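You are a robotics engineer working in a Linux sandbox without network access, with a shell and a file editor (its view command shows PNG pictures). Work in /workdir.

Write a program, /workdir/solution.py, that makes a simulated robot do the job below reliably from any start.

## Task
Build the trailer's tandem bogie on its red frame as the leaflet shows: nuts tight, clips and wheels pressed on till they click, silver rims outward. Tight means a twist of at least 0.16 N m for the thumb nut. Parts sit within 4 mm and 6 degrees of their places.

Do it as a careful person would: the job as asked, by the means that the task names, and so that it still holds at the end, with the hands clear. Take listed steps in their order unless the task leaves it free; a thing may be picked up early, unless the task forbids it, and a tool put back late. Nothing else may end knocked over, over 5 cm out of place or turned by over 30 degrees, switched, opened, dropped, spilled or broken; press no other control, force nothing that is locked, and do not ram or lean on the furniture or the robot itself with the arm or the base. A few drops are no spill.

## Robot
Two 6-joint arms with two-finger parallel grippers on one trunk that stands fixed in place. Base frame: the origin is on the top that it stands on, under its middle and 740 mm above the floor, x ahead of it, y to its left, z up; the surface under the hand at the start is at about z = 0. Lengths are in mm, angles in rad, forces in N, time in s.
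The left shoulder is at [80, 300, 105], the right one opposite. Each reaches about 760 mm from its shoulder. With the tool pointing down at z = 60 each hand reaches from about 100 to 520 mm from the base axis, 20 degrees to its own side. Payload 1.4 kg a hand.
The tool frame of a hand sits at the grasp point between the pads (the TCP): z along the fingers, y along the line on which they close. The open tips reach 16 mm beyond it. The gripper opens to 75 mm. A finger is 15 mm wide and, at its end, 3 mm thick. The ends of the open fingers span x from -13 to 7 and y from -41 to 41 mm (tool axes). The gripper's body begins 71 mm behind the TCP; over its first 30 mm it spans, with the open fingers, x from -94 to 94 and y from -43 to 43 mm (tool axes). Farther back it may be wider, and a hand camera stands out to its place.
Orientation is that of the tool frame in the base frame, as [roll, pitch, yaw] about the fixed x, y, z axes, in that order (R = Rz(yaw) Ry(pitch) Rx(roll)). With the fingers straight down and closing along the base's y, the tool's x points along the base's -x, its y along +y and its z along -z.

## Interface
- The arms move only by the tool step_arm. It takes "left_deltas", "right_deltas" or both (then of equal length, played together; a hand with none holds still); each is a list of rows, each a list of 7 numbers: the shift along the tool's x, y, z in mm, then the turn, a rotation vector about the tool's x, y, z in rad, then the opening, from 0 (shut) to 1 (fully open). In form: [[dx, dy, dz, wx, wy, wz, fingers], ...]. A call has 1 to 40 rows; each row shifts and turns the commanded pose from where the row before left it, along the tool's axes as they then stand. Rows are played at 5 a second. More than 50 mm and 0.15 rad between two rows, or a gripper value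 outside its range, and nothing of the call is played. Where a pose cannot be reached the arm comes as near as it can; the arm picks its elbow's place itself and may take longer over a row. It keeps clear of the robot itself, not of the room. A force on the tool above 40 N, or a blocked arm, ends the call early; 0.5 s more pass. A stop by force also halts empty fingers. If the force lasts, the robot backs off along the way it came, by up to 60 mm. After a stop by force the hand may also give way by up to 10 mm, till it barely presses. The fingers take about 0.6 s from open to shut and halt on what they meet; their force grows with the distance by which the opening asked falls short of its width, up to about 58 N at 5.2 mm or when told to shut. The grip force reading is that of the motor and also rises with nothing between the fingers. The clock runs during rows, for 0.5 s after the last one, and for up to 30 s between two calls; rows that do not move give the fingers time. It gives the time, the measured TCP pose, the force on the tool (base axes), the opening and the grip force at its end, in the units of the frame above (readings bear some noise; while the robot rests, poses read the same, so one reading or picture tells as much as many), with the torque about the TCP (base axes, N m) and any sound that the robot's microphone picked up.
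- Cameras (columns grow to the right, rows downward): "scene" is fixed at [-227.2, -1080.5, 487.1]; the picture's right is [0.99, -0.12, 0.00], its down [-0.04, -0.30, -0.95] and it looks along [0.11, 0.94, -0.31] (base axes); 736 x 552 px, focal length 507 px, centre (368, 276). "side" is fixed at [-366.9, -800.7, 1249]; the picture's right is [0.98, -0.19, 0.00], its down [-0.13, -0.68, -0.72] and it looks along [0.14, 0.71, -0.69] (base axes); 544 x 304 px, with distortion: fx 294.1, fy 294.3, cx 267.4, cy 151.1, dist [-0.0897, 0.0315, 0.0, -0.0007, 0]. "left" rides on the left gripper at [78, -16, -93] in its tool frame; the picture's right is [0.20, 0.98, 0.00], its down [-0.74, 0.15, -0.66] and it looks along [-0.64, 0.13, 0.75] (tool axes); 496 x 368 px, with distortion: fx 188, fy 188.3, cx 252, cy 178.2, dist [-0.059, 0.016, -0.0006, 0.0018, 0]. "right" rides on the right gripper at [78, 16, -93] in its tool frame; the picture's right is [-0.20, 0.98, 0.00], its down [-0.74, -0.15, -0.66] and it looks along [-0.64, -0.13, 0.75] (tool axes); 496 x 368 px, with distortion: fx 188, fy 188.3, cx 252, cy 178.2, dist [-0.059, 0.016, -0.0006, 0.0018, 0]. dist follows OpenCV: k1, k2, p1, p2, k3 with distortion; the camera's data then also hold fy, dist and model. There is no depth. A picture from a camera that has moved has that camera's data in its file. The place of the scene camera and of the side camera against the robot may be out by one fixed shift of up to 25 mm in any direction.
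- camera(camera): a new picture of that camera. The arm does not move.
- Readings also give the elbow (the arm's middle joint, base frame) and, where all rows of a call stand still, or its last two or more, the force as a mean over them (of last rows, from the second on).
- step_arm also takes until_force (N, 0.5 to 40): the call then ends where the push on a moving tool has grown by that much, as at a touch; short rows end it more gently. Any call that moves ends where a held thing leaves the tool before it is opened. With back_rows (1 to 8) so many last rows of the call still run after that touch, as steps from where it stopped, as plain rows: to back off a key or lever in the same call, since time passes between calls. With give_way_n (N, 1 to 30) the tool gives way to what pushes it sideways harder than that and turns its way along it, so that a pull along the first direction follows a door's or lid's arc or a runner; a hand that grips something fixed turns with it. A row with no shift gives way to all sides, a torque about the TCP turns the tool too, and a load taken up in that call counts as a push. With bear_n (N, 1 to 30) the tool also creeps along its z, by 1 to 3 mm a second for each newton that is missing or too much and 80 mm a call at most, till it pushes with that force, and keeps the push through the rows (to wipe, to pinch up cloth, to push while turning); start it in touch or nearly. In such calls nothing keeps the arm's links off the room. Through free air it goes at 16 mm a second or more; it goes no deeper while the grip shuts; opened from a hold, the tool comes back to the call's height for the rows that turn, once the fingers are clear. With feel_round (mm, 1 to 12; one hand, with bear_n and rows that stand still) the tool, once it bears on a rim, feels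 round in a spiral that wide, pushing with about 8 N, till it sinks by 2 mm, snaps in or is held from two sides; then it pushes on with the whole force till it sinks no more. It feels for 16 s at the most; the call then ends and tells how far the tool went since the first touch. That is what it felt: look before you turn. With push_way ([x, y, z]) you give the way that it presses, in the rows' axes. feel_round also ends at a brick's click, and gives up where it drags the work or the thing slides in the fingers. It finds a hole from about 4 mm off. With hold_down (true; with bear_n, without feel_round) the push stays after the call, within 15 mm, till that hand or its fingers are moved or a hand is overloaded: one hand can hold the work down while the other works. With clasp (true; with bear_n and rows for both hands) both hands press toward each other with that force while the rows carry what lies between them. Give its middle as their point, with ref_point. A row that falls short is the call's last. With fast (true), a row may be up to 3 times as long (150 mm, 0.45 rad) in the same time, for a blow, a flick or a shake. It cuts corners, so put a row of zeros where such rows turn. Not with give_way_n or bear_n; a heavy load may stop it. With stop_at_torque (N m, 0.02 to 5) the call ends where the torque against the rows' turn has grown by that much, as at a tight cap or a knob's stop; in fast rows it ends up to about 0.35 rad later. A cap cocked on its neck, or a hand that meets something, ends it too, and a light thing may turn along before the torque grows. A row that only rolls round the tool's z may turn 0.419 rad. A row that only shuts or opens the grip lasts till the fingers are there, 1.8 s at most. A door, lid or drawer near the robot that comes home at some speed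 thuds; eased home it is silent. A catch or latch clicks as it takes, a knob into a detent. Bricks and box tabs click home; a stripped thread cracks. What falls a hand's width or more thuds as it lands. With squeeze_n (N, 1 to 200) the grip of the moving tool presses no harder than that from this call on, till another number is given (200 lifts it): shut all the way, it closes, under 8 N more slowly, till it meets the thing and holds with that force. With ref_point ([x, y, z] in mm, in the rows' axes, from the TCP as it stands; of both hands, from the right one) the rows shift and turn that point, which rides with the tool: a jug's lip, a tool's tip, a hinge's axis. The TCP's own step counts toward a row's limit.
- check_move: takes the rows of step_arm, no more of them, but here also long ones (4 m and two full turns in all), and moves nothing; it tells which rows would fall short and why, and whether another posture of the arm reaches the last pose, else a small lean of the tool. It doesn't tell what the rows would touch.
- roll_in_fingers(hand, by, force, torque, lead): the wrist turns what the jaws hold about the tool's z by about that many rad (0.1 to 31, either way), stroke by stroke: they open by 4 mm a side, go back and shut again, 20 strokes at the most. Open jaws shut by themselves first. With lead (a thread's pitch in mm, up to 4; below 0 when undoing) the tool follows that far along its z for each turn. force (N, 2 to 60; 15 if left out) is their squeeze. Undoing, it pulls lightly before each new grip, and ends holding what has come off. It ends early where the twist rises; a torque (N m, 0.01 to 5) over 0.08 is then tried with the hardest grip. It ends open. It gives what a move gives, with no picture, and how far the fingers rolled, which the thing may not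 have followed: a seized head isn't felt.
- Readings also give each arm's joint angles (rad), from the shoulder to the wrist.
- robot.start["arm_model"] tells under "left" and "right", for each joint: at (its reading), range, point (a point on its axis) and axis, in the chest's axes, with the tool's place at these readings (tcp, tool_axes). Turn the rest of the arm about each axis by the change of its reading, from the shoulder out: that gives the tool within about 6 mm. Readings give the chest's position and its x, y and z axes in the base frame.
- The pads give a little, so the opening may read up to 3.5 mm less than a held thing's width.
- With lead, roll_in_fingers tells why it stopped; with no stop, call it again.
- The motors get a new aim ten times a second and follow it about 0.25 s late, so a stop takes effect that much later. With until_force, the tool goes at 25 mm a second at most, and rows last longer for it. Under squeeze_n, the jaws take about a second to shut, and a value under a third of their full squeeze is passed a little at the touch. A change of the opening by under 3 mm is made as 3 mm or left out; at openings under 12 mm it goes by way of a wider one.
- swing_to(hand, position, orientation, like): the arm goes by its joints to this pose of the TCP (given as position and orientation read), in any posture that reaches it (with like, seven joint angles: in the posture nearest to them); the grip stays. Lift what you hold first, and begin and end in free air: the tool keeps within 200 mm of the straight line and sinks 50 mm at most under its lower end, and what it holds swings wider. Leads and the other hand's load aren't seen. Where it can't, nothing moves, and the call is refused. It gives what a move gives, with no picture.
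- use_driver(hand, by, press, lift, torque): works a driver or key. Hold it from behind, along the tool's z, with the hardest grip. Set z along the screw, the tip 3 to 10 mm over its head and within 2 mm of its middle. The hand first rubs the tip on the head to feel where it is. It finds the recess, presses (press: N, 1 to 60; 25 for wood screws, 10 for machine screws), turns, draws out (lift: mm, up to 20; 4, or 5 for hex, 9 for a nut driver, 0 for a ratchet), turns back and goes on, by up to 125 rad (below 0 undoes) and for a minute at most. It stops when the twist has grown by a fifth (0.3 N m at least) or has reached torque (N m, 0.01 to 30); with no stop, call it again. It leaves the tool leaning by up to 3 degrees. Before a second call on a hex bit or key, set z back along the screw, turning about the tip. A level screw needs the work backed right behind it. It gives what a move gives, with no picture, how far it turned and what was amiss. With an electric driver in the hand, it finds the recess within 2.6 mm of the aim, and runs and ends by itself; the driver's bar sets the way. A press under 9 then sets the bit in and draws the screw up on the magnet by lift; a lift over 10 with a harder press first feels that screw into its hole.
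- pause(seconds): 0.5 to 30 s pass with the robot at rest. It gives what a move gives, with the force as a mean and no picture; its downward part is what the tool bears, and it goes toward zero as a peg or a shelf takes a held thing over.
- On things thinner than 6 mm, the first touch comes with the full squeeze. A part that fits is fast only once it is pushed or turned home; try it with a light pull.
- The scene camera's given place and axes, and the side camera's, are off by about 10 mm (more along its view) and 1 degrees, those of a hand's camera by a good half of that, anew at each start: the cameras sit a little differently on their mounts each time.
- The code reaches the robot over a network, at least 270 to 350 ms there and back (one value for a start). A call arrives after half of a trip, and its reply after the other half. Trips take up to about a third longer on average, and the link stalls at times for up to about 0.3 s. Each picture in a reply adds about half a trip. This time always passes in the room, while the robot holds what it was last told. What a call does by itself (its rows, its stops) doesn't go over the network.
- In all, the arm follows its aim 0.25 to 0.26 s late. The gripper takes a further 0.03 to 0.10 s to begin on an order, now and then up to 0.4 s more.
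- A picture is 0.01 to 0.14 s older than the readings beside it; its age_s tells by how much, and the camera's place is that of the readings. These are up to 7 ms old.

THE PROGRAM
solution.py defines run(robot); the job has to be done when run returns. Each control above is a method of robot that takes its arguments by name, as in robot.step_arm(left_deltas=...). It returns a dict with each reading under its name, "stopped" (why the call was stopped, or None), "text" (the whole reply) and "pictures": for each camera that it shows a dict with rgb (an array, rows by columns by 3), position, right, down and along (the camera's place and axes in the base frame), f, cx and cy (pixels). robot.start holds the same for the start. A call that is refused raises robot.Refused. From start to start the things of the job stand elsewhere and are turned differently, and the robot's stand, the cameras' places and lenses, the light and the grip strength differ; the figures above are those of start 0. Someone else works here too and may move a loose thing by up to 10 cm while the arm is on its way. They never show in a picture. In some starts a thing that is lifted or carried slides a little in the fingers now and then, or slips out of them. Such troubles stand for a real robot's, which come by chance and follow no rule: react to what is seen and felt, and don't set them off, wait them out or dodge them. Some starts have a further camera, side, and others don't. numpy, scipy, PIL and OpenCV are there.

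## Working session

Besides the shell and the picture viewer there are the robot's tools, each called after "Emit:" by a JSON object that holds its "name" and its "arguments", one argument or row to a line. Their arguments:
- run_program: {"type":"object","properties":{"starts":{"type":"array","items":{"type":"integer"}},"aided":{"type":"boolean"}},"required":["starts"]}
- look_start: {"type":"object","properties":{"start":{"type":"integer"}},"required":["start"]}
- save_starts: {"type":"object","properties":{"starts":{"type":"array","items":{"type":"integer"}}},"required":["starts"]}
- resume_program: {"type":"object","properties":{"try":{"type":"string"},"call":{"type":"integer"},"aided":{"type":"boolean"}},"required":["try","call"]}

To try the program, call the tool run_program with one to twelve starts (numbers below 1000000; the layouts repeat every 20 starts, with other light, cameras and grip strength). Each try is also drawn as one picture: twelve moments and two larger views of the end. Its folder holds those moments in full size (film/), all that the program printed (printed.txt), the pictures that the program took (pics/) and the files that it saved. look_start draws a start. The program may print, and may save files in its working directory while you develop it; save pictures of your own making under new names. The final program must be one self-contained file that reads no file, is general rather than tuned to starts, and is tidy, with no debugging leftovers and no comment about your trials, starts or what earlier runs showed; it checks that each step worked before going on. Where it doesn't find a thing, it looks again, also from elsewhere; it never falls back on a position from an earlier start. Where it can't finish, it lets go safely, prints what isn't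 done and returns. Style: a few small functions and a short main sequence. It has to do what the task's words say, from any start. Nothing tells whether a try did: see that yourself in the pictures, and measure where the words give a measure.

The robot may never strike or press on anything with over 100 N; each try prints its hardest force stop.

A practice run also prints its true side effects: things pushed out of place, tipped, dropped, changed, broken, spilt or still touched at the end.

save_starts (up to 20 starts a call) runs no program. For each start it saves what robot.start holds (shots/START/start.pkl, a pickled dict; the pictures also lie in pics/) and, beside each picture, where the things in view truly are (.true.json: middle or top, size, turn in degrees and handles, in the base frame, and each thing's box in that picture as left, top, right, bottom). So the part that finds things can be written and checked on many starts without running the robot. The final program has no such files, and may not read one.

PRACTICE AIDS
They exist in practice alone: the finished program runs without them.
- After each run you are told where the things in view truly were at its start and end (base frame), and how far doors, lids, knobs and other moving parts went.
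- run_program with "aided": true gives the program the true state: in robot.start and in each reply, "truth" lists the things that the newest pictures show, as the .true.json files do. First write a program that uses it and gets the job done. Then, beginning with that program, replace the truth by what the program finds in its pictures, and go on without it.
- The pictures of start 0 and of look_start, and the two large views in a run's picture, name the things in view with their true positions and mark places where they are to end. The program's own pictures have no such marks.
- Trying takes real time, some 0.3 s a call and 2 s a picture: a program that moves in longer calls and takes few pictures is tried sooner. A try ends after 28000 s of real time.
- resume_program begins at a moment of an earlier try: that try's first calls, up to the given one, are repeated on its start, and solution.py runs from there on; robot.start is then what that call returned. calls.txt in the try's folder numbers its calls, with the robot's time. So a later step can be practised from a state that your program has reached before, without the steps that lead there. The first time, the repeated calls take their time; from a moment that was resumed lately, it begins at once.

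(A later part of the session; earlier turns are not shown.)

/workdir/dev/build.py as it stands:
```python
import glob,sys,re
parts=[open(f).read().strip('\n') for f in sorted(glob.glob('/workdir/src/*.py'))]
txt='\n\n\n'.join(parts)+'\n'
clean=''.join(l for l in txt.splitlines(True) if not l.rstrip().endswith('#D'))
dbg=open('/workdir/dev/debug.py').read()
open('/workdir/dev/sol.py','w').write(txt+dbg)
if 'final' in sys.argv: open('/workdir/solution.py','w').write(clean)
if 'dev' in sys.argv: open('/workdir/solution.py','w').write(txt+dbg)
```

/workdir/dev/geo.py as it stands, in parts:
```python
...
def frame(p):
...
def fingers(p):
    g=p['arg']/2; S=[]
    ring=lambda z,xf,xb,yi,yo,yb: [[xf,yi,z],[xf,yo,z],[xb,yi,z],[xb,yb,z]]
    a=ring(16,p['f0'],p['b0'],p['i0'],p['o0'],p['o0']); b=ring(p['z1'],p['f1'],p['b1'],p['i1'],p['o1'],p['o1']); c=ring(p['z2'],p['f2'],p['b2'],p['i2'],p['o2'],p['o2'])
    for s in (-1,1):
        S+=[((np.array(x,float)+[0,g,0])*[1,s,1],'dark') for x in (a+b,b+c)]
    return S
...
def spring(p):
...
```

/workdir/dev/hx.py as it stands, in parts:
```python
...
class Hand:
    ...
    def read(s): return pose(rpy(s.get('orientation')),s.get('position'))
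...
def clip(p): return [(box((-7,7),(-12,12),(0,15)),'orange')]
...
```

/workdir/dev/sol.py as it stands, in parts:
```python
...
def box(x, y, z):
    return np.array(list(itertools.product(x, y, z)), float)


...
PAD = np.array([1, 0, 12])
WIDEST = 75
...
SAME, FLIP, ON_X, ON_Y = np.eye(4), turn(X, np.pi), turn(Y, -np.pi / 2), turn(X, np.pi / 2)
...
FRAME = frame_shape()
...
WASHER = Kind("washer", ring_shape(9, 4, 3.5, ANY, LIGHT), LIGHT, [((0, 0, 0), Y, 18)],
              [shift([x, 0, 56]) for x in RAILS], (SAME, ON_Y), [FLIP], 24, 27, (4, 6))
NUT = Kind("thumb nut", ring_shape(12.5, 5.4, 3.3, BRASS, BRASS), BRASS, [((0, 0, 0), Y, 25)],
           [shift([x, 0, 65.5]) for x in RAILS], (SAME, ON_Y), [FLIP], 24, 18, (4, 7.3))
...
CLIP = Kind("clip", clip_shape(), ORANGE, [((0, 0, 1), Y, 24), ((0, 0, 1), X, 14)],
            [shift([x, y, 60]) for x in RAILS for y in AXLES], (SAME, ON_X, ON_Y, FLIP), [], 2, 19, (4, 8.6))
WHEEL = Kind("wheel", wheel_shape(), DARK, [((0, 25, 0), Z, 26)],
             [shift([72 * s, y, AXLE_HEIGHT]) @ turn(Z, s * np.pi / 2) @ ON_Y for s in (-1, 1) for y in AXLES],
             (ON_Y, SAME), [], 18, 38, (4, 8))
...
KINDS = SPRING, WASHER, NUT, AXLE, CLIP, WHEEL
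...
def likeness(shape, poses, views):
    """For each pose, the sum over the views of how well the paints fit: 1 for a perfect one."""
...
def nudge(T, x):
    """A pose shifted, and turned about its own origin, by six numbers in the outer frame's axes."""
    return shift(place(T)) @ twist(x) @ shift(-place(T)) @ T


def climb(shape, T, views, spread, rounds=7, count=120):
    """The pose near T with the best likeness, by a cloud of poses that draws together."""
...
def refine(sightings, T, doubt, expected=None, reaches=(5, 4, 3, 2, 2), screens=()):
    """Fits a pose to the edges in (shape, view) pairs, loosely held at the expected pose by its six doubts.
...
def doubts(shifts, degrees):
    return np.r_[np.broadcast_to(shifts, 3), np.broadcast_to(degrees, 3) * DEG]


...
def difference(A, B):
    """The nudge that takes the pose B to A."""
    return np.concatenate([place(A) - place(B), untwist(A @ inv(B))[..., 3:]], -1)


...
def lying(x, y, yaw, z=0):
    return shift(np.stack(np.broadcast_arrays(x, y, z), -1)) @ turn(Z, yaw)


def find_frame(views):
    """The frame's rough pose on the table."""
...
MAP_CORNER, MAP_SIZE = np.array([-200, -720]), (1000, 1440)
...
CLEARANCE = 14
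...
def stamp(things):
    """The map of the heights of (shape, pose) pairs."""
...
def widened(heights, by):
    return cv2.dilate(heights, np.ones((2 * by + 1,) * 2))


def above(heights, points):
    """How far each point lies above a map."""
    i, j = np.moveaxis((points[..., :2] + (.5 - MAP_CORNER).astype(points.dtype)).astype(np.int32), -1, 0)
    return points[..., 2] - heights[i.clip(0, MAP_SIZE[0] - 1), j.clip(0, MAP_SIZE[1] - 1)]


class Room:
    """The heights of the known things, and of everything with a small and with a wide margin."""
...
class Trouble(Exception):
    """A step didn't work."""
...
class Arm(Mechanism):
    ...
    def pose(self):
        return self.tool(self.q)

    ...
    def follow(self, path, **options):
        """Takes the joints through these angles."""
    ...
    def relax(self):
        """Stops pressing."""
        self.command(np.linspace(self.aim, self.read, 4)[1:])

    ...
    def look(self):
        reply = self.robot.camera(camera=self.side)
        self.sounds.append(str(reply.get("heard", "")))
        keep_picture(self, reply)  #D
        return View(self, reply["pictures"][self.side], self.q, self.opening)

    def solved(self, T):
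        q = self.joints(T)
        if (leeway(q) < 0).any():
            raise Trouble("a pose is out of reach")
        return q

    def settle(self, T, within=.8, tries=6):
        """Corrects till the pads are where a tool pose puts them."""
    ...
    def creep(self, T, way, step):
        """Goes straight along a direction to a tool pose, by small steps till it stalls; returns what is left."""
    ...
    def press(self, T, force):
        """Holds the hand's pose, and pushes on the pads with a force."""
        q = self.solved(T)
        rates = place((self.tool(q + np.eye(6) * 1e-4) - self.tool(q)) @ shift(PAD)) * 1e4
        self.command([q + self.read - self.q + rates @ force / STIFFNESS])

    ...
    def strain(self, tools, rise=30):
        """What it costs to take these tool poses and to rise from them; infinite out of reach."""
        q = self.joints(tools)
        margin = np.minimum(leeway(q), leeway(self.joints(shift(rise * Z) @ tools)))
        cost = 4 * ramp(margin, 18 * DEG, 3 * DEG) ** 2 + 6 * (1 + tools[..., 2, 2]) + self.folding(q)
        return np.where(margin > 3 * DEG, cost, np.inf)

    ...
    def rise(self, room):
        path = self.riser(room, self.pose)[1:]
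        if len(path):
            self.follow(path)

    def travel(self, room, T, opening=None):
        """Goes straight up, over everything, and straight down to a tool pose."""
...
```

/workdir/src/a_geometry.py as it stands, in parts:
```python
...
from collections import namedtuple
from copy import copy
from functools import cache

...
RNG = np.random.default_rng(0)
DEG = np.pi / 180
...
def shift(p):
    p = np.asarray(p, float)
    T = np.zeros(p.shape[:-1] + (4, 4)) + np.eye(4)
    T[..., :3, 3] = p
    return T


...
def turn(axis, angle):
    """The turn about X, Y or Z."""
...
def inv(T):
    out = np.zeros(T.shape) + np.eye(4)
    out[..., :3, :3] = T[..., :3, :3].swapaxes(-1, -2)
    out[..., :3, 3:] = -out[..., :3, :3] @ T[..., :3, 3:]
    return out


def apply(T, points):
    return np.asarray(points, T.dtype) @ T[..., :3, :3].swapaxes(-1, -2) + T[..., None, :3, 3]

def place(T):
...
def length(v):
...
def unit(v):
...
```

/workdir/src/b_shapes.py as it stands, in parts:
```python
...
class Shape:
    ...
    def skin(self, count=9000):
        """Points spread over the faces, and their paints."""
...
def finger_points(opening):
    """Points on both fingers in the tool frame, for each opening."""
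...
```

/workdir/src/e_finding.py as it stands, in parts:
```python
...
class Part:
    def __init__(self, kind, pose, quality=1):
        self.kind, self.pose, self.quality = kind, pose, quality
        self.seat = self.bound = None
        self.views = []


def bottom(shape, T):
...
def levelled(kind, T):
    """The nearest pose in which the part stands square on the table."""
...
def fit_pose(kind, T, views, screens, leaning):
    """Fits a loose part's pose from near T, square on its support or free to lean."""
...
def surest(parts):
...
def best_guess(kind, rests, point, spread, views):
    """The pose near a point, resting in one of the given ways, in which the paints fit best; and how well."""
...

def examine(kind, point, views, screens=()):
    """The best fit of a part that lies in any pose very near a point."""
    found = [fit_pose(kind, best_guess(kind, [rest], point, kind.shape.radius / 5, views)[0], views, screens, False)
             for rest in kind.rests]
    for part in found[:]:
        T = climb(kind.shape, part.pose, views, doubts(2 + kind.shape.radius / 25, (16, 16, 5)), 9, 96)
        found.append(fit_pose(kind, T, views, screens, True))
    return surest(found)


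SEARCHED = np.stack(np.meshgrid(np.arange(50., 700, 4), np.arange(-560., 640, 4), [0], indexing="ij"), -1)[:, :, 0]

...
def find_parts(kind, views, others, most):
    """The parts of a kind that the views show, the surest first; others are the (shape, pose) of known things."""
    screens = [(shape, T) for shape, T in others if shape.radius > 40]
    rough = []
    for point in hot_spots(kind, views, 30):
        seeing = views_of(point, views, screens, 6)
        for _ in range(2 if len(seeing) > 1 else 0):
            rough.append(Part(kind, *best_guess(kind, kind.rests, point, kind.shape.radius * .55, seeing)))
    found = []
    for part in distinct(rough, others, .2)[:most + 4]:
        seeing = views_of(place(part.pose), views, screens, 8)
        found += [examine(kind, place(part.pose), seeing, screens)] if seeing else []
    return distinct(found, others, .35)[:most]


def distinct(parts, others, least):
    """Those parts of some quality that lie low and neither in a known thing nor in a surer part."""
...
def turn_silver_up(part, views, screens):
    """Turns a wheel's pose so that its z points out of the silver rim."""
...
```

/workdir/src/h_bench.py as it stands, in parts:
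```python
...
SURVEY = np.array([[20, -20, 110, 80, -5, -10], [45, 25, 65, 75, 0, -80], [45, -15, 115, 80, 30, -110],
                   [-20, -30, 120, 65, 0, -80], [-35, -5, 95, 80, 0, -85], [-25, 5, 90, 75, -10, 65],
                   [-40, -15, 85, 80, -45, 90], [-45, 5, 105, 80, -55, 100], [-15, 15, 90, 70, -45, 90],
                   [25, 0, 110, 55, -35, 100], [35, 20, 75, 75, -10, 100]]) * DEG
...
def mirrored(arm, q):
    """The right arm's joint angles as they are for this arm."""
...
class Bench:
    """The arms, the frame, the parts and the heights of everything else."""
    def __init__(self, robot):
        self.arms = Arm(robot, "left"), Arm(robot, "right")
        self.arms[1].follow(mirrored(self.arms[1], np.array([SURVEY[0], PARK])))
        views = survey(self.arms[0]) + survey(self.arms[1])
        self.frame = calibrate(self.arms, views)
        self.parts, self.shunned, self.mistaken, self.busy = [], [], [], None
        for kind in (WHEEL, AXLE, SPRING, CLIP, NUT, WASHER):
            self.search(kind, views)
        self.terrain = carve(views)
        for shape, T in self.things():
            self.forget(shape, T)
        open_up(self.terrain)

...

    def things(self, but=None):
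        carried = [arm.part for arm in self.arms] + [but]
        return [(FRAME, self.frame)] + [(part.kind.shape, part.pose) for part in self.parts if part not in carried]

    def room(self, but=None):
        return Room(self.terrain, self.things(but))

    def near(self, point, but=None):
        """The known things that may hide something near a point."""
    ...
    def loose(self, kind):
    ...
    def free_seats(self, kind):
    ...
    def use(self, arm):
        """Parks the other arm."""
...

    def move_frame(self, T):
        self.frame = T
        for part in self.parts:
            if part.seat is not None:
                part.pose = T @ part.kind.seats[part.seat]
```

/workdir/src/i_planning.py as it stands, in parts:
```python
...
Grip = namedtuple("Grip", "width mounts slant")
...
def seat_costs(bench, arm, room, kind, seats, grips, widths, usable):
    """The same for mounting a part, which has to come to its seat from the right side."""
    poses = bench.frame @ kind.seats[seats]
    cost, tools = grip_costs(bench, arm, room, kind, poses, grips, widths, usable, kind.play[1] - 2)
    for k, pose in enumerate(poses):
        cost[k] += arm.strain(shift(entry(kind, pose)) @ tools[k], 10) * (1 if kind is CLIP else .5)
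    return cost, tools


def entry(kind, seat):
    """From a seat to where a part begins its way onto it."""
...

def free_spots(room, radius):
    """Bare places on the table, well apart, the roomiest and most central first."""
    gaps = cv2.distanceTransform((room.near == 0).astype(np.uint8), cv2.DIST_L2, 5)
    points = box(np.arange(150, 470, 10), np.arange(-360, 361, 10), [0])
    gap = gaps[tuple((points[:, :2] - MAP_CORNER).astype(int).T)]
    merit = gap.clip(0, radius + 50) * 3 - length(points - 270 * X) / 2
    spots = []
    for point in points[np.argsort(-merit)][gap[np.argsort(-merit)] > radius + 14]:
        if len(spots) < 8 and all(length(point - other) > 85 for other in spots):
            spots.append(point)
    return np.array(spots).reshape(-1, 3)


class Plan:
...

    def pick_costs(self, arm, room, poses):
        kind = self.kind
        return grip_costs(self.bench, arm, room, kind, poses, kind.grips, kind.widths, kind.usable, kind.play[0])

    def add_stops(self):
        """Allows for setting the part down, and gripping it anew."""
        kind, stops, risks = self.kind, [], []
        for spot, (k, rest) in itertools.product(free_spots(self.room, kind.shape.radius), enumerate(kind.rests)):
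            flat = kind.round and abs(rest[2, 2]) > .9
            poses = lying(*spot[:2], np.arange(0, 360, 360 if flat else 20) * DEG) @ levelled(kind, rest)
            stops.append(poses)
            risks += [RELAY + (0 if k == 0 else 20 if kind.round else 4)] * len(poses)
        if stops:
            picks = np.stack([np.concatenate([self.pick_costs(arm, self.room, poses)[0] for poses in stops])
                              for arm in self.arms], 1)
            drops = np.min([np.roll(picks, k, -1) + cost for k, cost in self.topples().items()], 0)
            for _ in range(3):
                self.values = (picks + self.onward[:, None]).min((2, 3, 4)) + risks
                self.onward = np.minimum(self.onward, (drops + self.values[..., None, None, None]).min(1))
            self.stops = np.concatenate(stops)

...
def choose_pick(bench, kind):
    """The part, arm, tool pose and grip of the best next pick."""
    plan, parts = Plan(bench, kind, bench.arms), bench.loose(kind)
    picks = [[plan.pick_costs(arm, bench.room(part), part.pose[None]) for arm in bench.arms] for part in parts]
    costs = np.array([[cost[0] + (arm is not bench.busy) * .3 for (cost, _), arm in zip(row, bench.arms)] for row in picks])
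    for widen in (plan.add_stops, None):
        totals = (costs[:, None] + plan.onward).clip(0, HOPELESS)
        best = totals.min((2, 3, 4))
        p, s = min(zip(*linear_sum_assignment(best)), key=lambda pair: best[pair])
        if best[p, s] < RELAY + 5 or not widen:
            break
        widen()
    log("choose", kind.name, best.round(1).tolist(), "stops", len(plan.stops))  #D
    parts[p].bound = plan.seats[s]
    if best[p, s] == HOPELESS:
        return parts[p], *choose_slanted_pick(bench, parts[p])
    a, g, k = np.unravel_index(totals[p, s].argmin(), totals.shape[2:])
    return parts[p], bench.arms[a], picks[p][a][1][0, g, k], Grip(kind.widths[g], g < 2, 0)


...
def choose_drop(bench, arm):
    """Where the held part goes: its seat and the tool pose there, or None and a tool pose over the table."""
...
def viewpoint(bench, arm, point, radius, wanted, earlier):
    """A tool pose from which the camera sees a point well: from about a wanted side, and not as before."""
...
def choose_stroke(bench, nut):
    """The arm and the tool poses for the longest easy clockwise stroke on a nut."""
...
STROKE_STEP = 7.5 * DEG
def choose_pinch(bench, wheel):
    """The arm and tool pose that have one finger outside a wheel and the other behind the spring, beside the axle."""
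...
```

View /workdir/dev/v.png

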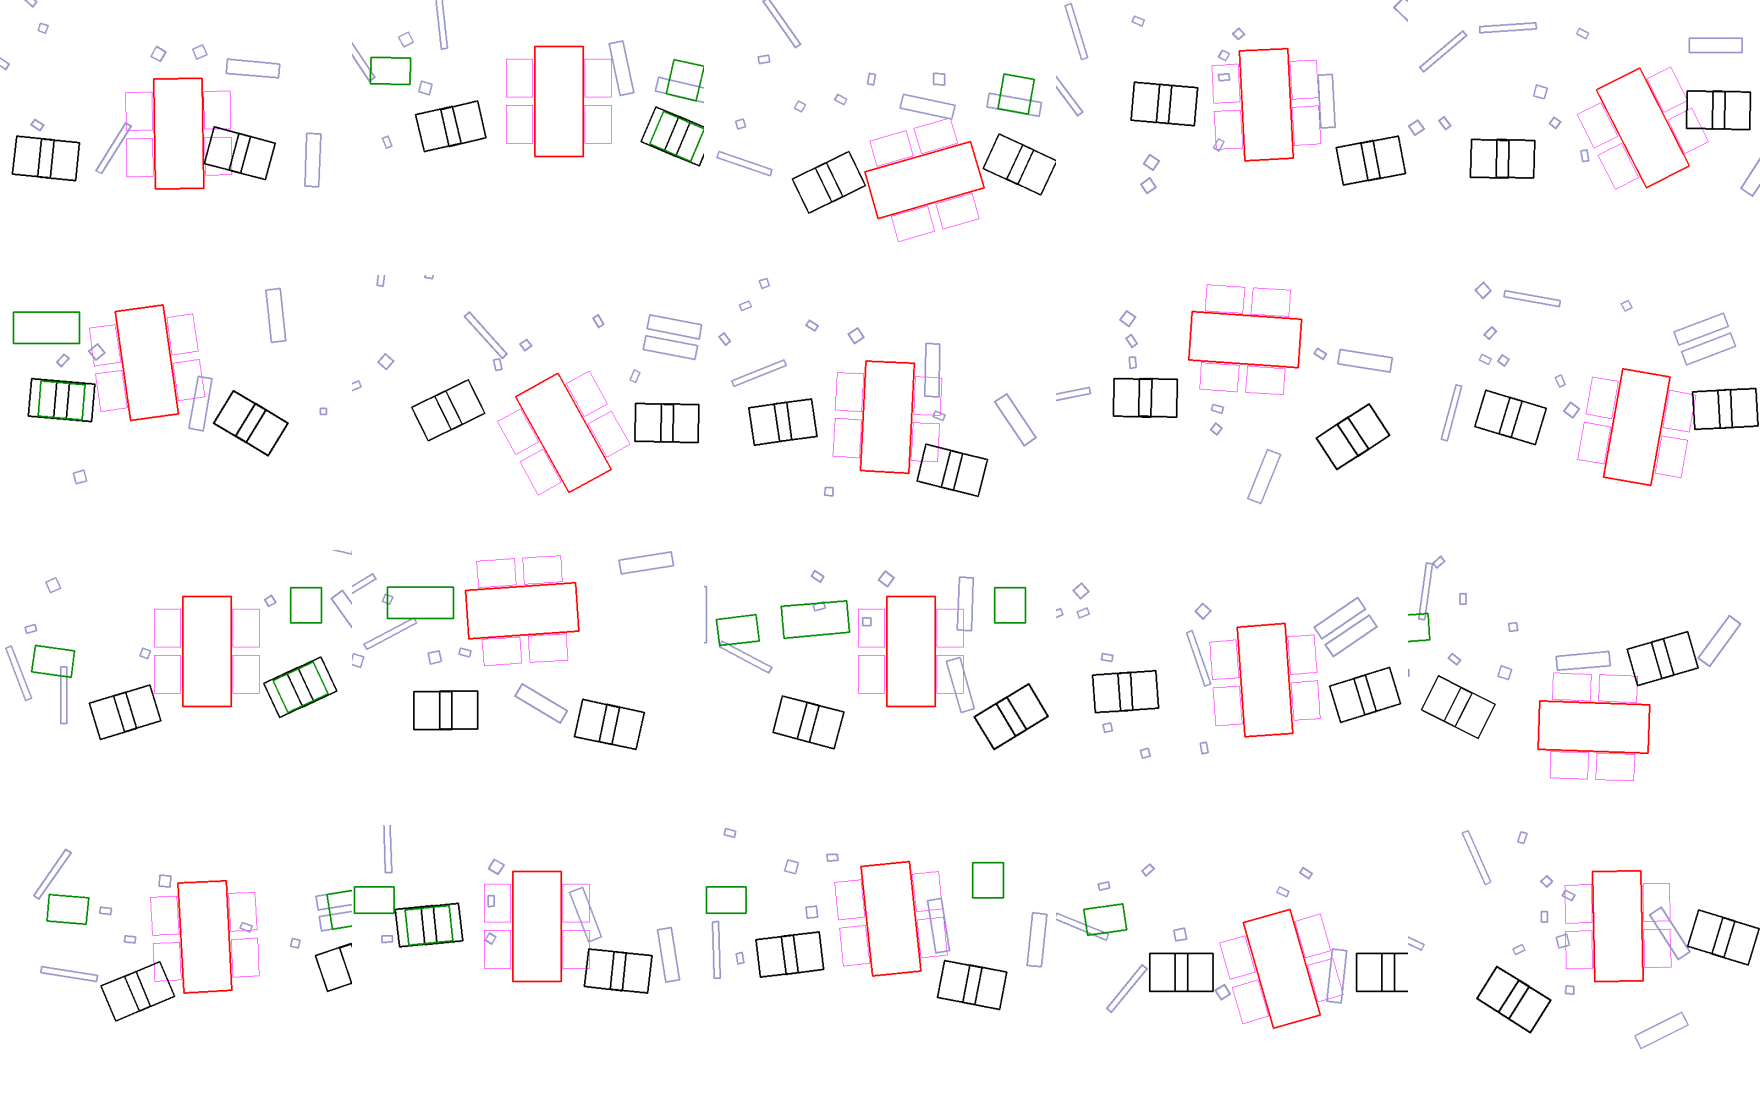

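```bash
cd /workdir
python - <<'E'
def sub(f,a,b):
    s=open(f).read(); assert a in s,(f,a); open(f,'w').write(s.replace(a,b))
s=open('src/i_planning.py').read(); i=s.index('def free_spots'); j=s.index('    def pick_costs')
s=s[:i]+'''def free_spots(taken, radius):
    """Bare places on the table, well apart, the roomiest and most central first."""
    gaps = cv2.distanceTransform((taken == 0).astype(np.uint8), cv2.DIST_L2, 5)
    points = box(np.arange(130, 480, 10), np.arange(-360, 361, 10), [0])
    gap = gaps[tuple((points[:, :2] - MAP_CORNER).astype(int).T)]
    order = np.argsort(length(points - 270 * X) / 2 - gap.clip(0, radius + 30) * 3)
    spots = []
    for point in points[order][gap[order] > 25]:
        if len(spots) < 10 and all(length(point - other) > 65 for other in spots):
            spots.append(point)
    return spots


class Plan:
    """What each grip on a part of some kind still costs on its way to each free seat, if need be by way of the table."""

    def __init__(self, bench, kind):
        self.bench, self.kind, self.seats = bench, kind, bench.free_seats(kind)
        self.stops = np.zeros((0, 4, 4))
        room, mounting = bench.room(*bench.loose(kind)), kind.usable & (np.arange(len(kind.grips)) < 2)[:, None]
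        self.onward = np.stack([seat_costs(bench, arm, room, kind, self.seats, kind.grips, kind.widths, mounting)[0]
                                for arm in bench.arms], 1)

'''+s[j:]
s=s.replace('''        kind, stops, risks = self.kind, [], []
        for spot, (k, rest) in itertools.product(free_spots(self.room, kind.shape.radius), enumerate(kind.rests)):
            flat = kind.round and abs(rest[2, 2]) > .9
            poses = lying(*spot[:2], np.arange(0, 360, 360 if flat else 20) * DEG) @ levelled(kind, rest)
            stops.append(poses)
''','''        kind, room, stops, risks = self.kind, self.bench.room(), [], []
        seats = self.bench.frame @ kind.seats[self.seats]
        taken = np.maximum(room.wide, widened(stamp([(kind.shape, shift(entry(kind, T)) @ T) for T in seats]), 25))
        for spot, (k, rest) in itertools.product(free_spots(taken, kind.shape.radius), enumerate(kind.rests)):
            flat = kind.round and abs(rest[2, 2]) > .9
            poses = lying(*spot[:2], np.arange(0, 360, 360 if flat else 20) * DEG) @ levelled(kind, rest)
            poses = poses[(above(taken, apply(poses, kind.shape.skin(400)[0]) * [1, 1, 0]) == 0).all(1)]
            stops.append(poses)
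''').replace('''        if stops:
            picks = np.stack([np.concatenate([self.pick_costs(arm, self.room, poses)[0] for poses in stops])
                              for arm in self.arms], 1)''','''        if risks:
            picks = np.stack([np.concatenate([self.pick_costs(arm, room, poses)[0] for poses in stops if len(poses)])
                              for arm in self.bench.arms], 1)''').replace("Plan(bench, kind, bench.arms)","Plan(bench, kind)")
s=s.replace('''        cost[k] += arm.strain(shift(entry(kind, pose)) @ tools[k], 10) * (1 if kind is CLIP else .5)
''','''        away = shift(entry(kind, pose))
        cost[k] += arm.strain(away @ tools[k], 10) * (1 if kind is CLIP else .5)
        cost[k] += (2 - above(room.near, apply(away @ pose, kind.shape.skin(400)[0])).min()).clip(0) * 2
''')
open('src/i_planning.py','w').write(s)
sub('src/h_bench.py','''    def things(self, but=None):
        carried = [arm.part for arm in self.arms] + [but]''','''    def things(self, *but):
        carried = [arm.part for arm in self.arms] + list(but)''')
sub('src/h_bench.py','''    def room(self, but=None):
        return Room(self.terrain, self.things(but))''','''    def room(self, *but):
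        return Room(self.terrain, self.things(*but))''')
sub('src/h_bench.py',"self.parts, self.shunned, self.mistaken, self.busy = [], [], [], None","self.parts, self.shunned, self.mistaken = [], [], []\n        self.busy = self.last_seen = None")
s=open('src/e_finding.py').read(); i=s.index('def examine'); j=s.index('SEARCHED =')
s=s[:i]+'''def examine(kind, point, views, screens, spread, guesses=()):
    """The best fit of a part that lies in any pose near a point."""
    guesses = [*guesses, *(best_guess(kind, [rest], point, spread, views)[0] for rest in kind.rests)]
    found = [fit_pose(kind, T, views, screens, False) for T in guesses]
    for part in found[:]:
        T = climb(kind.shape, part.pose, views, doubts(2 + kind.shape.radius / 25, (16, 16, 5)), 9, 96)
        found.append(fit_pose(kind, T, views, screens, True))
    return surest(found)


'''+s[j:]
s=s.replace("examine(kind, place(part.pose), seeing, screens)]","examine(kind, place(part.pose), seeing, screens, kind.shape.radius / 5)]")
s=s.replace("        self.views = []\n","        self.seen_by, self.fast = [], False\n")
open('src/e_finding.py','w').write(s)
E
cat > src/j_steps.py <<'E'
# ---------------------------------------------------------------- looking, picking, mounting

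def look_round(bench, arm, point, radius, sides):
    """Pictures of a place from about these sides."""
    bench.use(arm)
    views = []
    for side in sides:
        tool = viewpoint(bench, arm, point, radius, unit(Z + side), views)
        with shunning(bench, arm, tool):
            arm.travel(bench.room(), tool, None if arm.part else WIDEST)
        views.append(arm.look())
    return views


@contextmanager
def shunning(bench, arm, tool):
    """Keeps the arm away, from now on, from a pose at which a step goes wrong."""
    try:
        yield
    except Trouble:
        bench.shunned.append((arm, tool))
        raise


def nearest_arm(bench, point):
    return min(bench.arms, key=lambda arm: length(place(arm.base) - point))


def lose(bench, part):
    """Gives up what was known of a part's place."""
    bench.parts.remove(part)
    bench.last_seen = place(part.pose) * [1, 1, 0]
    for arm in bench.arms:
        arm.part = None if arm.part is part else arm.part
    raise Trouble(f"the {part.kind.name} isn't where it was")


def search(bench, kind):
    """Looks for a missing part: round where it was last seen, or else over the whole table."""
    point, bench.last_seen = bench.last_seen, None
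    if point is not None:
        views = look_round(bench, nearest_arm(bench, point), point, 140, (.5 * Y, -.5 * Y, -.5 * X, .5 * X))
    else:
        views = []
        for arm in bench.arms:
            bench.use(arm)
            for q in mirrored(arm, SURVEY + RNG.uniform(-4, 4, SURVEY.shape) * [1, 0, 0, 0, 0, 1] * DEG):
                arm.travel(bench.room(), arm.tool(q), 0)
                views.append(arm.look())
    bench.search(kind, views)


def inspect(bench, arm, part):
    """Takes a part's pose from close by."""
    kind, point = part.kind, place(part.pose)
    side = unit(part.pose[:3, :3] @ kind.across * [1, 1, 0] + .01 * Y) * (1.3 if kind is WHEEL else .8)
    views, screens = look_round(bench, arm, point, kind.shape.radius, (side, -side)), bench.near(point, part)
    found = examine(kind, point, views, screens, 6 + kind.shape.radius / 8, [part.pose])
    log("inspect", kind.name, arm.side, show(found.pose), round(found.quality, 2), place(found.pose) - point)  #D
    if not distinct([found], bench.things(part), .42):
        bench.mistaken.append((WASHER.shape, part.pose))
        lose(bench, part)
    if kind is WHEEL:
        found.pose = found.pose if found.pose[:3, 2] @ part.pose[:3, 2] > 0 else found.pose @ FLIP
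        turn_silver_up(found, views, screens)
    part.pose, part.quality = found.pose, found.quality
    part.seen_by.append(arm)


def presence(shape, T, view, screens, doubt):
    """Fits a pose in one picture; returns it with how well edges and paints agree."""
    T, share, _ = refine([(shape, view)], T, doubt, reaches=(4, 3, 2, 2), screens=screens)
    return T, share ** .6 * max(likeness(shape, T[None], [view])[0], 0) ** .4


def pick(bench, arm, part, tool, grasp):
    """Grips a loose part."""
    kind, grip = part.kind, inv(part.pose) @ tool
    hover = shift(max(apply(part.pose, kind.shape.corners)[:, 2].max() + 28 - tool[2, 3], 25) * Z) @ tool
    arm.travel(bench.room(), hover, grasp.width + CLEARANCE)
    arm.settle(hover, 2)
    doubt = doubts((1.5, 1.5, .6), (.5, .5, .1 if kind.round and abs(part.pose[2, 2]) > .9 else 2))
    T, quality = presence(kind.shape, part.pose, arm.look(), bench.near(place(part.pose), part), doubt)
    log("hover", kind.name, round(quality, 2), difference(T, part.pose)[:3], difference(T, part.pose)[3:] / DEG, show(tool))  #D
    if quality < .3:
        raise Trouble(f"the {kind.name} has moved")
    part.pose, tool = T, T @ grip
    left = arm.creep(tool, -Z, 7)
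    if left > kind.play[0]:
        raise Trouble("the fingers met something")
    arm.settle(shift(max(left, 0) * Z) @ tool, 1.2, 3)
    planned = inv(grip @ shift(PAD) @ turn(X, -grasp.slant) @ shift(-PAD))
    held = nudge(planned, difference(inv(arm.pose) @ T, inv(grip)) * [1, 0, 1, 0, 1, 0])
    arm.grip(0)
    log("gripped", round(left, 1), arm.opening, difference(held, planned)[:3])  #D
    if not grasp.width - (9 if grasp.slant else 4) < arm.opening < grasp.width + 1.5:
        arm.grip(grasp.width + CLEARANCE)
        raise Trouble(f"the grip on the {kind.name} is wrong")
    arm.part, arm.held, arm.grasp = part, held, grasp


def fetch(bench, kind):
    """Picks up the next part of a kind; returns the arm that holds it."""
    if not bench.loose(kind):
        search(bench, kind)
    while bench.loose(kind):
        part, arm, tool, grasp = choose_pick(bench, kind)
        if arm in part.seen_by:
            bench.use(arm)
            part.seen_by = []
            with shunning(bench, arm, tool):
                pick(bench, arm, part, tool, grasp)
            return arm
        inspect(bench, arm, part)
    raise Trouble(f"no {kind.name} is to be seen")


def locate_frame(bench, arm, view):
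    """The frame's pose as this picture has it."""
    load = [(arm.part.kind.shape, arm.pose @ arm.held)] if arm.part else []
    screens = load + bench.near(place(bench.frame))[1:]
    T, share, _ = refine([(FRAME, view)], bench.frame, doubts((3, 3, 1.2), (.3, .3, 1.5)), reaches=(7, 5, 3, 2, 2), screens=screens)
    log("frame", round(share, 2), difference(T, bench.frame)[:3], difference(T, bench.frame)[3:] / DEG)  #D
    if share < .35:
        views = look_round(bench, arm, place(bench.frame), 200, (.4 * Y, -.4 * Y, -.5 * X))
        T = find_frame(views)
        T = T if T[:3, 0] @ bench.frame[:3, 0] > 0 else T @ turn(Z, np.pi)
        T, share, _ = refine([(FRAME, view) for view in views], T, doubts((9, 9, 1), (.1, .1, 4)))
        bench.move_frame(T)
        raise Trouble("the frame has moved")
    bench.move_frame(T)
    return T


def measure_load(arm, view):
    """Takes from a picture how the part sits in the fingers."""
    shape, own = arm.part.kind.shape, copy(view)
    own.pose = arm.mount
    guesses = arm.held, climb(shape, arm.held, [own], doubts((3, .2, 2), (.1, 7, .1)))
    fits = [refine([(shape, own)], T, doubts((1.5, .3, 1), (.5, 3, .5)), arm.held, (4, 3, 2, 2)) for T in guesses]
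    T, share, _ = fits[int(fits[1][1] > fits[0][1] + .05)]
    log("load", round(fits[0][1], 2), round(fits[1][1], 2), difference(T, arm.held)[:3], difference(T, arm.held)[3:] / DEG, arm.opening)  #D
    arm.held = T


def check_load(bench, arm):
    """Notices when the part has left the fingers."""
    if arm.part and arm.opening < 4:
        arm.part.pose = arm.pose @ arm.held
        lose(bench, arm.part)


def let_go(bench, arm):
    part, arm.part = arm.part, None
    arm.relax()
    part.pose = arm.pose @ arm.held
    arm.grip(arm.grasp.width + CLEARANCE)
    return part


def set_down(bench, arm, tool):
    """Lays the held part on the table, to be gripped anew."""
    kind, hover = arm.part.kind, shift(25 * Z) @ tool
    arm.travel(bench.room(), hover)
    check_load(bench, arm)
    measure_load(arm, arm.look())
    arm.settle(hover, 2)
    lowest = min(bottom(kind.shape, tool @ arm.held), apply(tool, finger_points(arm.grasp.width + CLEARANCE))[:, 2].min())
    arm.creep(shift(-(lowest + 1) * Z) @ tool, -Z, 4)
    part = let_go(bench, arm)
    arm.rise(bench.room())
    part.pose = levelled(kind, part.pose)


def lead_in(bench, arm, seat, tool):
    """Brings the held part on to its seat, as far as it goes without force; returns the tool pose for its seat."""
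    kind, goal = arm.part.kind, inv(bench.frame) @ tool @ arm.held
    raised = length(place(goal) - place(kind.seats[seat]))
    away = entry(kind, bench.frame @ goal) * (1 - raised / kind.entry)
    arm.travel(bench.room(), shift(away) @ tool)
    for attempt in range(6):
        for _ in range(3):
            check_load(bench, arm)
            arm.settle(shift(away) @ tool, 1.5)
            view = arm.look()
            measure_load(arm, view)
            tool, before = locate_frame(bench, arm, view) @ goal @ inv(arm.held), tool
            if length(place(tool) - place(before)) < 4:
                break
        aside = np.cross(unit(away), RNG.standard_normal(3))
        aimed = shift(unit(aside) * min(attempt, 3) * .5) @ tool
        arm.settle(shift(away) @ aimed)
        left = arm.creep(aimed, -unit(away), 3) + raised
        log("led in", kind.name, seat, attempt, round(left, 1), difference(arm.pose, aimed)[:3], arm.force, show(tool))  #D
        if left < kind.play[1]:
            return aimed
        arm.relax()
        arm.creep(shift(away) @ tool, unit(away), 8)
    arm.grasp = arm.grasp._replace(mounts=False)
    raise Trouble(f"the {kind.name} doesn't go on")


def press_clip(arm, tool):
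    """Presses the held clip down, harder and harder, till it snaps."""
    for force in np.r_[6:40:3, 39, 39]:
        left = arm.pose[2, 3] - tool[2, 3]
        log("press", force, round(left, 1), difference(arm.pose, tool)[:2], difference(arm.pose, tool)[3:] / DEG, arm.force, arm.sounds[-1])  #D
        if "snap" in arm.sounds:
            return
        arm.press(shift(left * Z) @ tool, -force * Z)
    raise Trouble("the clip doesn't snap")


def deliver(bench, arm):
    """Takes the held part to its seat, or to a stop on the way."""
    seat, tool = choose_drop(bench, arm)
    with shunning(bench, arm, tool):
        if seat is None:
            return set_down(bench, arm, tool)
        arm.sounds = []
        tool = lead_in(bench, arm, seat, tool)
        if arm.part.kind is CLIP:
            press_clip(arm, tool)
    part = let_go(bench, arm)
    part.seat, part.fast = seat, "snap" in arm.sounds
    bench.move_frame(bench.frame)


def screw(bench, nut):
    """Turns a nut down its stud, stroke by stroke, till it is tight."""
    turned, usual = 0, []
    arm, tools = choose_stroke(bench, nut)
    tools = inv(bench.frame) @ tools
    bench.use(arm)
    for stroke in range(60):
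        up = shift(max(5.5 - turned / (2 * np.pi), 0) * Z)
        if stroke % 4 == 0:
            arm.travel(bench.room(), shift(20 * Z) @ up @ bench.frame @ tools[0], NUT.widths[0] + CLEARANCE)
            locate_frame(bench, arm, arm.look())
            arm.creep(up @ bench.frame @ tools[0], -Z, 7)
        path = arm.solved(up @ bench.frame @ tools)
        arm.settle(up @ bench.frame @ tools[0], 1.2, 3)
        arm.grip(0, 15)
        if arm.opening < 18:
            lose(bench, nut)
        opening = arm.opening  #D
        arm.follow(path[1:])
        turned += (len(tools) - 1) * STROKE_STEP
        log("stroke", round(turned / 2 / np.pi, 1), opening, arm.opening, arm.torque, arm.force, difference(arm.pose, up @ bench.frame @ tools[-1])[:3], arm.sounds[-1])  #D
        torque = arm.torque[2]
        arm.relax()
        arm.grip(NUT.widths[0] + CLEARANCE)
        if usual and torque - np.median(usual) > .2:
            return
        usual.append(torque)
        if turned > 8 * 2 * np.pi:
            break
        arm.follow(path[-2::-1])
    raise Trouble("the nut doesn't get tight")


def pinch(bench, wheel):
    """Presses a wheel home between the fingers, against the spring."""
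    arm, tool = choose_pinch(bench, wheel)
    grip = inv(bench.frame) @ tool
    bench.use(arm)
    with shunning(bench, arm, tool):
        arm.travel(bench.room(), shift(28 * Z) @ tool, WIDEST)
        arm.settle(shift(28 * Z) @ tool, 2)
        tool = locate_frame(bench, arm, arm.look()) @ grip
        arm.settle(shift(28 * Z) @ tool)
        if arm.creep(tool, -Z, 4) > 4:
            raise Trouble("the fingers met something")
        arm.sounds = []
        for squeeze in (25, 35, 45, 200):
            if "snap" not in arm.sounds:
                arm.grip(0, squeeze)
                arm.grip(0, squeeze)
                log("pinched", squeeze, arm.opening, arm.sounds)  #D
        arm.grip(WIDEST)
        if "snap" not in arm.sounds:
            raise Trouble("the wheel doesn't snap")


def check_seated(bench, part):
    """Looks whether a part sits on its seat."""
    arm = bench.busy
    arm.rise(bench.room())
    view = arm.look()
    locate_frame(bench, arm, view)
    T, quality = presence(part.kind.shape, part.pose, view, bench.near(place(part.pose), part), doubts(1.5, 1.5))
    log("SEATED", part.kind.name, part.seat, round(quality, 2), difference(T, part.pose)[:3], difference(T, part.pose)[3:] / DEG)  #D


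def advance(bench, kind):
    """Takes the next step with the parts of a kind."""
    for part in bench.parts:
        if part.kind is kind and part.seat is not None and not part.checked:
            if kind in (NUT, WHEEL) and not part.fast:
                (screw if kind is NUT else pinch)(bench, part)
                part.fast = True
            check_seated(bench, part)
            part.checked = True
            return
    deliver(bench, next((arm for arm in bench.arms if arm.part), None) or fetch(bench, kind))


def recover(bench):
    """Brings the arm clear after a step that went wrong."""
    arm = bench.busy
    with suppress(Trouble):
        if arm:
            arm.relax()
            check_load(bench, arm)
    with suppress(Trouble):
        if arm:
            arm.rise(bench.room())


def fit_all(bench, kind):
    """Mounts all parts of a kind; returns whether that worked."""
    for _ in range(12 + 10 * len(kind.seats)):
        if sum(part.kind is kind and part.checked for part in bench.parts) == len(kind.seats):
            return True
        checkpoint(bench, kind)  #D
        try:
            advance(bench, kind)
        except Trouble as trouble:
            print(f"{kind.name}: {trouble}; trying again")
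            log("TROUBLE", trouble)  #D
            recover(bench)
    return False


def run(robot):
    bench = Bench(robot)
    for k, kind in enumerate(KINDS):
        if not fit_all(bench, kind):
            print("Not done:", ", ".join(kind.name + "s" for kind in KINDS[k:]))
            break
    else:
        print("The bogie is built.")
    bench.use(None)
E
python - <<'E'
def sub(f,a,b):
    s=open(f).read(); assert a in s,(f,a); open(f,'w').write(s.replace(a,b))
sub('/workdir/src/a_geometry.py',"from copy import copy\n","from contextlib import contextmanager, suppress\nfrom copy import copy\n")
sub('/workdir/src/e_finding.py',"self.seen_by, self.fast = [], False","self.seen_by, self.fast, self.checked = [], False, False")
sub('/workdir/src/h_bench.py','''    def move_frame(self, T):
        self.frame = T
''','''    def move_frame(self, T):
        self.frame = T
''')
sub('/workdir/src/j_steps.py',"refine([(FRAME, view)], bench.frame, doubts((3, 3, 1.2), (.3, .3, 1.5)), reaches=(7, 5, 3, 2, 2), screens=screens)",
"refine([(FRAME, view)], bench.frame, doubts((3, 3, 1.2), (.3, .3, 1.5)), level, (7, 5, 3, 2, 2), screens)")
sub('/workdir/src/j_steps.py',"    screens = load + bench.near(place(bench.frame))[1:]\n","    screens = load + bench.near(place(bench.frame))[1:]\n    level = lying(*bench.frame[:2, 3], np.arctan2(bench.frame[1, 0], bench.frame[0, 0]))\n")
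E
cat > dev/debug.py <<'E'


import os, pickle, time, json, traceback
np.set_printoptions(precision=1, suppress=True, linewidth=200)
LEVEL = 1
CALLS = [0]
LOGFILE = [None]
PICS = [0]
CONFIG = json.load(open("/workdir/dev/config.json"))


def log(*a, level=1):
    a = [np.round(x, 2).tolist() if isinstance(x, (list, float)) and x and not isinstance(x, list) else x for x in a]
    if LOGFILE[0] is not None:
        print(f"[{CALLS[0]}]" + "." * (level - 1), *a, file=LOGFILE[0], flush=True)
    elif level <= LEVEL:
        print(*a)


def show(T):
    return f"({T[0, 3]:.1f},{T[1, 3]:.1f},{T[2, 3]:.1f} yaw {np.degrees(np.arctan2(T[1, 0], T[0, 0])):.0f} z {T[:3, 2].round(2).tolist()})"


def keep_picture(arm, reply):
    pic = dict(reply["pictures"][arm.side]); pic["rgb"] = cv2.imencode(".png", np.ascontiguousarray(pic["rgb"]))[1]
    b = BENCH[0]
    state = None if b is None else (b.frame, [(p.kind.name, p.pose, p.seat) for p in b.parts if p is not arm.part])
    pickle.dump(dict(call=CALLS[0], side=arm.side, pic=pic, q=arm.q, opening=arm.opening, errors=arm.errors, mount=arm.mount, wood=arm.wood[-30:],
                     held=(arm.part.kind.name, arm.held) if arm.part else None, state=state, truth=reply.get("truth")), open(f"v{CALLS[0]}.pkl", "wb"))


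class Counting:
    def __init__(self, robot):
        self.robot, self.start, self.Refused = robot, robot.start, robot.Refused

    def __getattr__(self, name):
        def call(**kw):
            CALLS[0] += 1
            r = getattr(self.robot, name)(**kw)
            if r.get("heard"): log("HEARD", r["heard"])
            return r
        return call


BENCH = [None]


class Saver(pickle.Pickler):
    def persistent_id(self, o):
        if isinstance(o, Counting): return "robot"
        if isinstance(o, Kind): return "K" + o.name
        if isinstance(o, Shape): return "S" + next(k.name for k in KINDS if k.shape is o)
        if isinstance(o, type) and o in (Bench, Arm, Part, Grip): return "C" + o.__name__
        if isinstance(o, Grip): return ("G", float(o.width), bool(o.mounts), float(o.slant))


def load_state(f, robot):
    class Loader(pickle.Unpickler):
        def persistent_load(self, i):
            if i == "robot": return robot
            if i[0] == "G": return Grip(*i[1:])
            if i[0] == "C": return globals()[i[1:]]
            k = next(k for k in KINDS if k.name == i[1:])
            return k if i[0] == "K" else k.shape
    return Loader(open(f, "rb")).load()


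def checkpoint(bench, kind):
    BENCH[0] = bench
    log("checkpoint", kind.name, f"cpu {time.process_time():.0f}")
    Saver(open(f"s{CALLS[0]}.pkl", "wb")).dump(bench)
    if CONFIG.get("until") == kind.name or CALLS[0] - CONFIG.get("call", 0) > CONFIG.get("calls", 1e9): raise KeyboardInterrupt


plain_run = run if "run" in globals() else None


def run(robot):
    global Bench
    LOGFILE[0] = open("log.txt", "w")
    robot = Counting(robot)
    try:
        if CONFIG.get("try"):
            CALLS[0] = CONFIG["call"]
            bench = load_state(f"/workdir/runs/{CONFIG['try']}/s{CONFIG['call']}.pkl", robot)
            Bench.__new__ = lambda cls, robot: bench
            Bench.__init__ = lambda self, robot: None
        plain_run(robot)
    except KeyboardInterrupt:
        pass
    except Exception:
        log(traceback.format_exc()); print(traceback.format_exc()[-600:])
    print("cpu", round(time.process_time()), "calls", CALLS[0])
E
echo '{"until":"thumb nut"}' > dev/config.json; python dev/build.py dev; cd dev; export OMP_NUM_THREADS=1; python plan.py 18; python plan.py 0; python plan.py 11
```

```text
START 18
  leaf s 0.9s l19>0 | l10>10* | r10>10
  washer 0.1s r0>0 | r10>10
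  thumb  0.2s r20>20 stroke r0 210.0 | l20>20 stroke r0 210.0
  axle   0.0s r0>0 | r0>0
  clip   0.1s l10>10 | r20>20 | r0>0 | l10>10
  wheel  0.1s l10>10 pinch l5 | r10>10 pinch r0 | r10>10 pinch r5 | l0>0 pinch l0
START 0
  leaf s 0.0s l10>10 | l10>10
  washer 0.1s l0>0 | l30>30
  thumb  0.2s l10>10 stroke l0 210.0 | r20>20 stroke r0 210.0
  axle   0.0s r10>10 | r0>0
  clip   0.1s l10>10 | l10>10 | l40>40 | l10>10
  wheel  0.6s l10>10 pinch l5 | r10>10 pinch r10 | l0>20 pinch l10 | r10>10 pinch r0
START 11
  leaf s 1.3s l30>30 | l40>40* | l40>40
  washer 0.1s l20>20 | l30>30
  thumb  0.2s l20>20 stroke r20 120.0 | l30>30 stroke l30 82.5
  axle   0.5s l20>20 | r15>0* | r20>20
  clip   4.0s l20>20 | l30>30 | l0>0* | l30>30 | l40>40* | r30>30
  wheel  4.6s r10>30 pinch r30 | r20>20 pinch r20 | l15>20* | l20>60 pinch l50 | l18>10* | l15>20* | l15>20* | l15>20* | l15>20* | l15>20*
```

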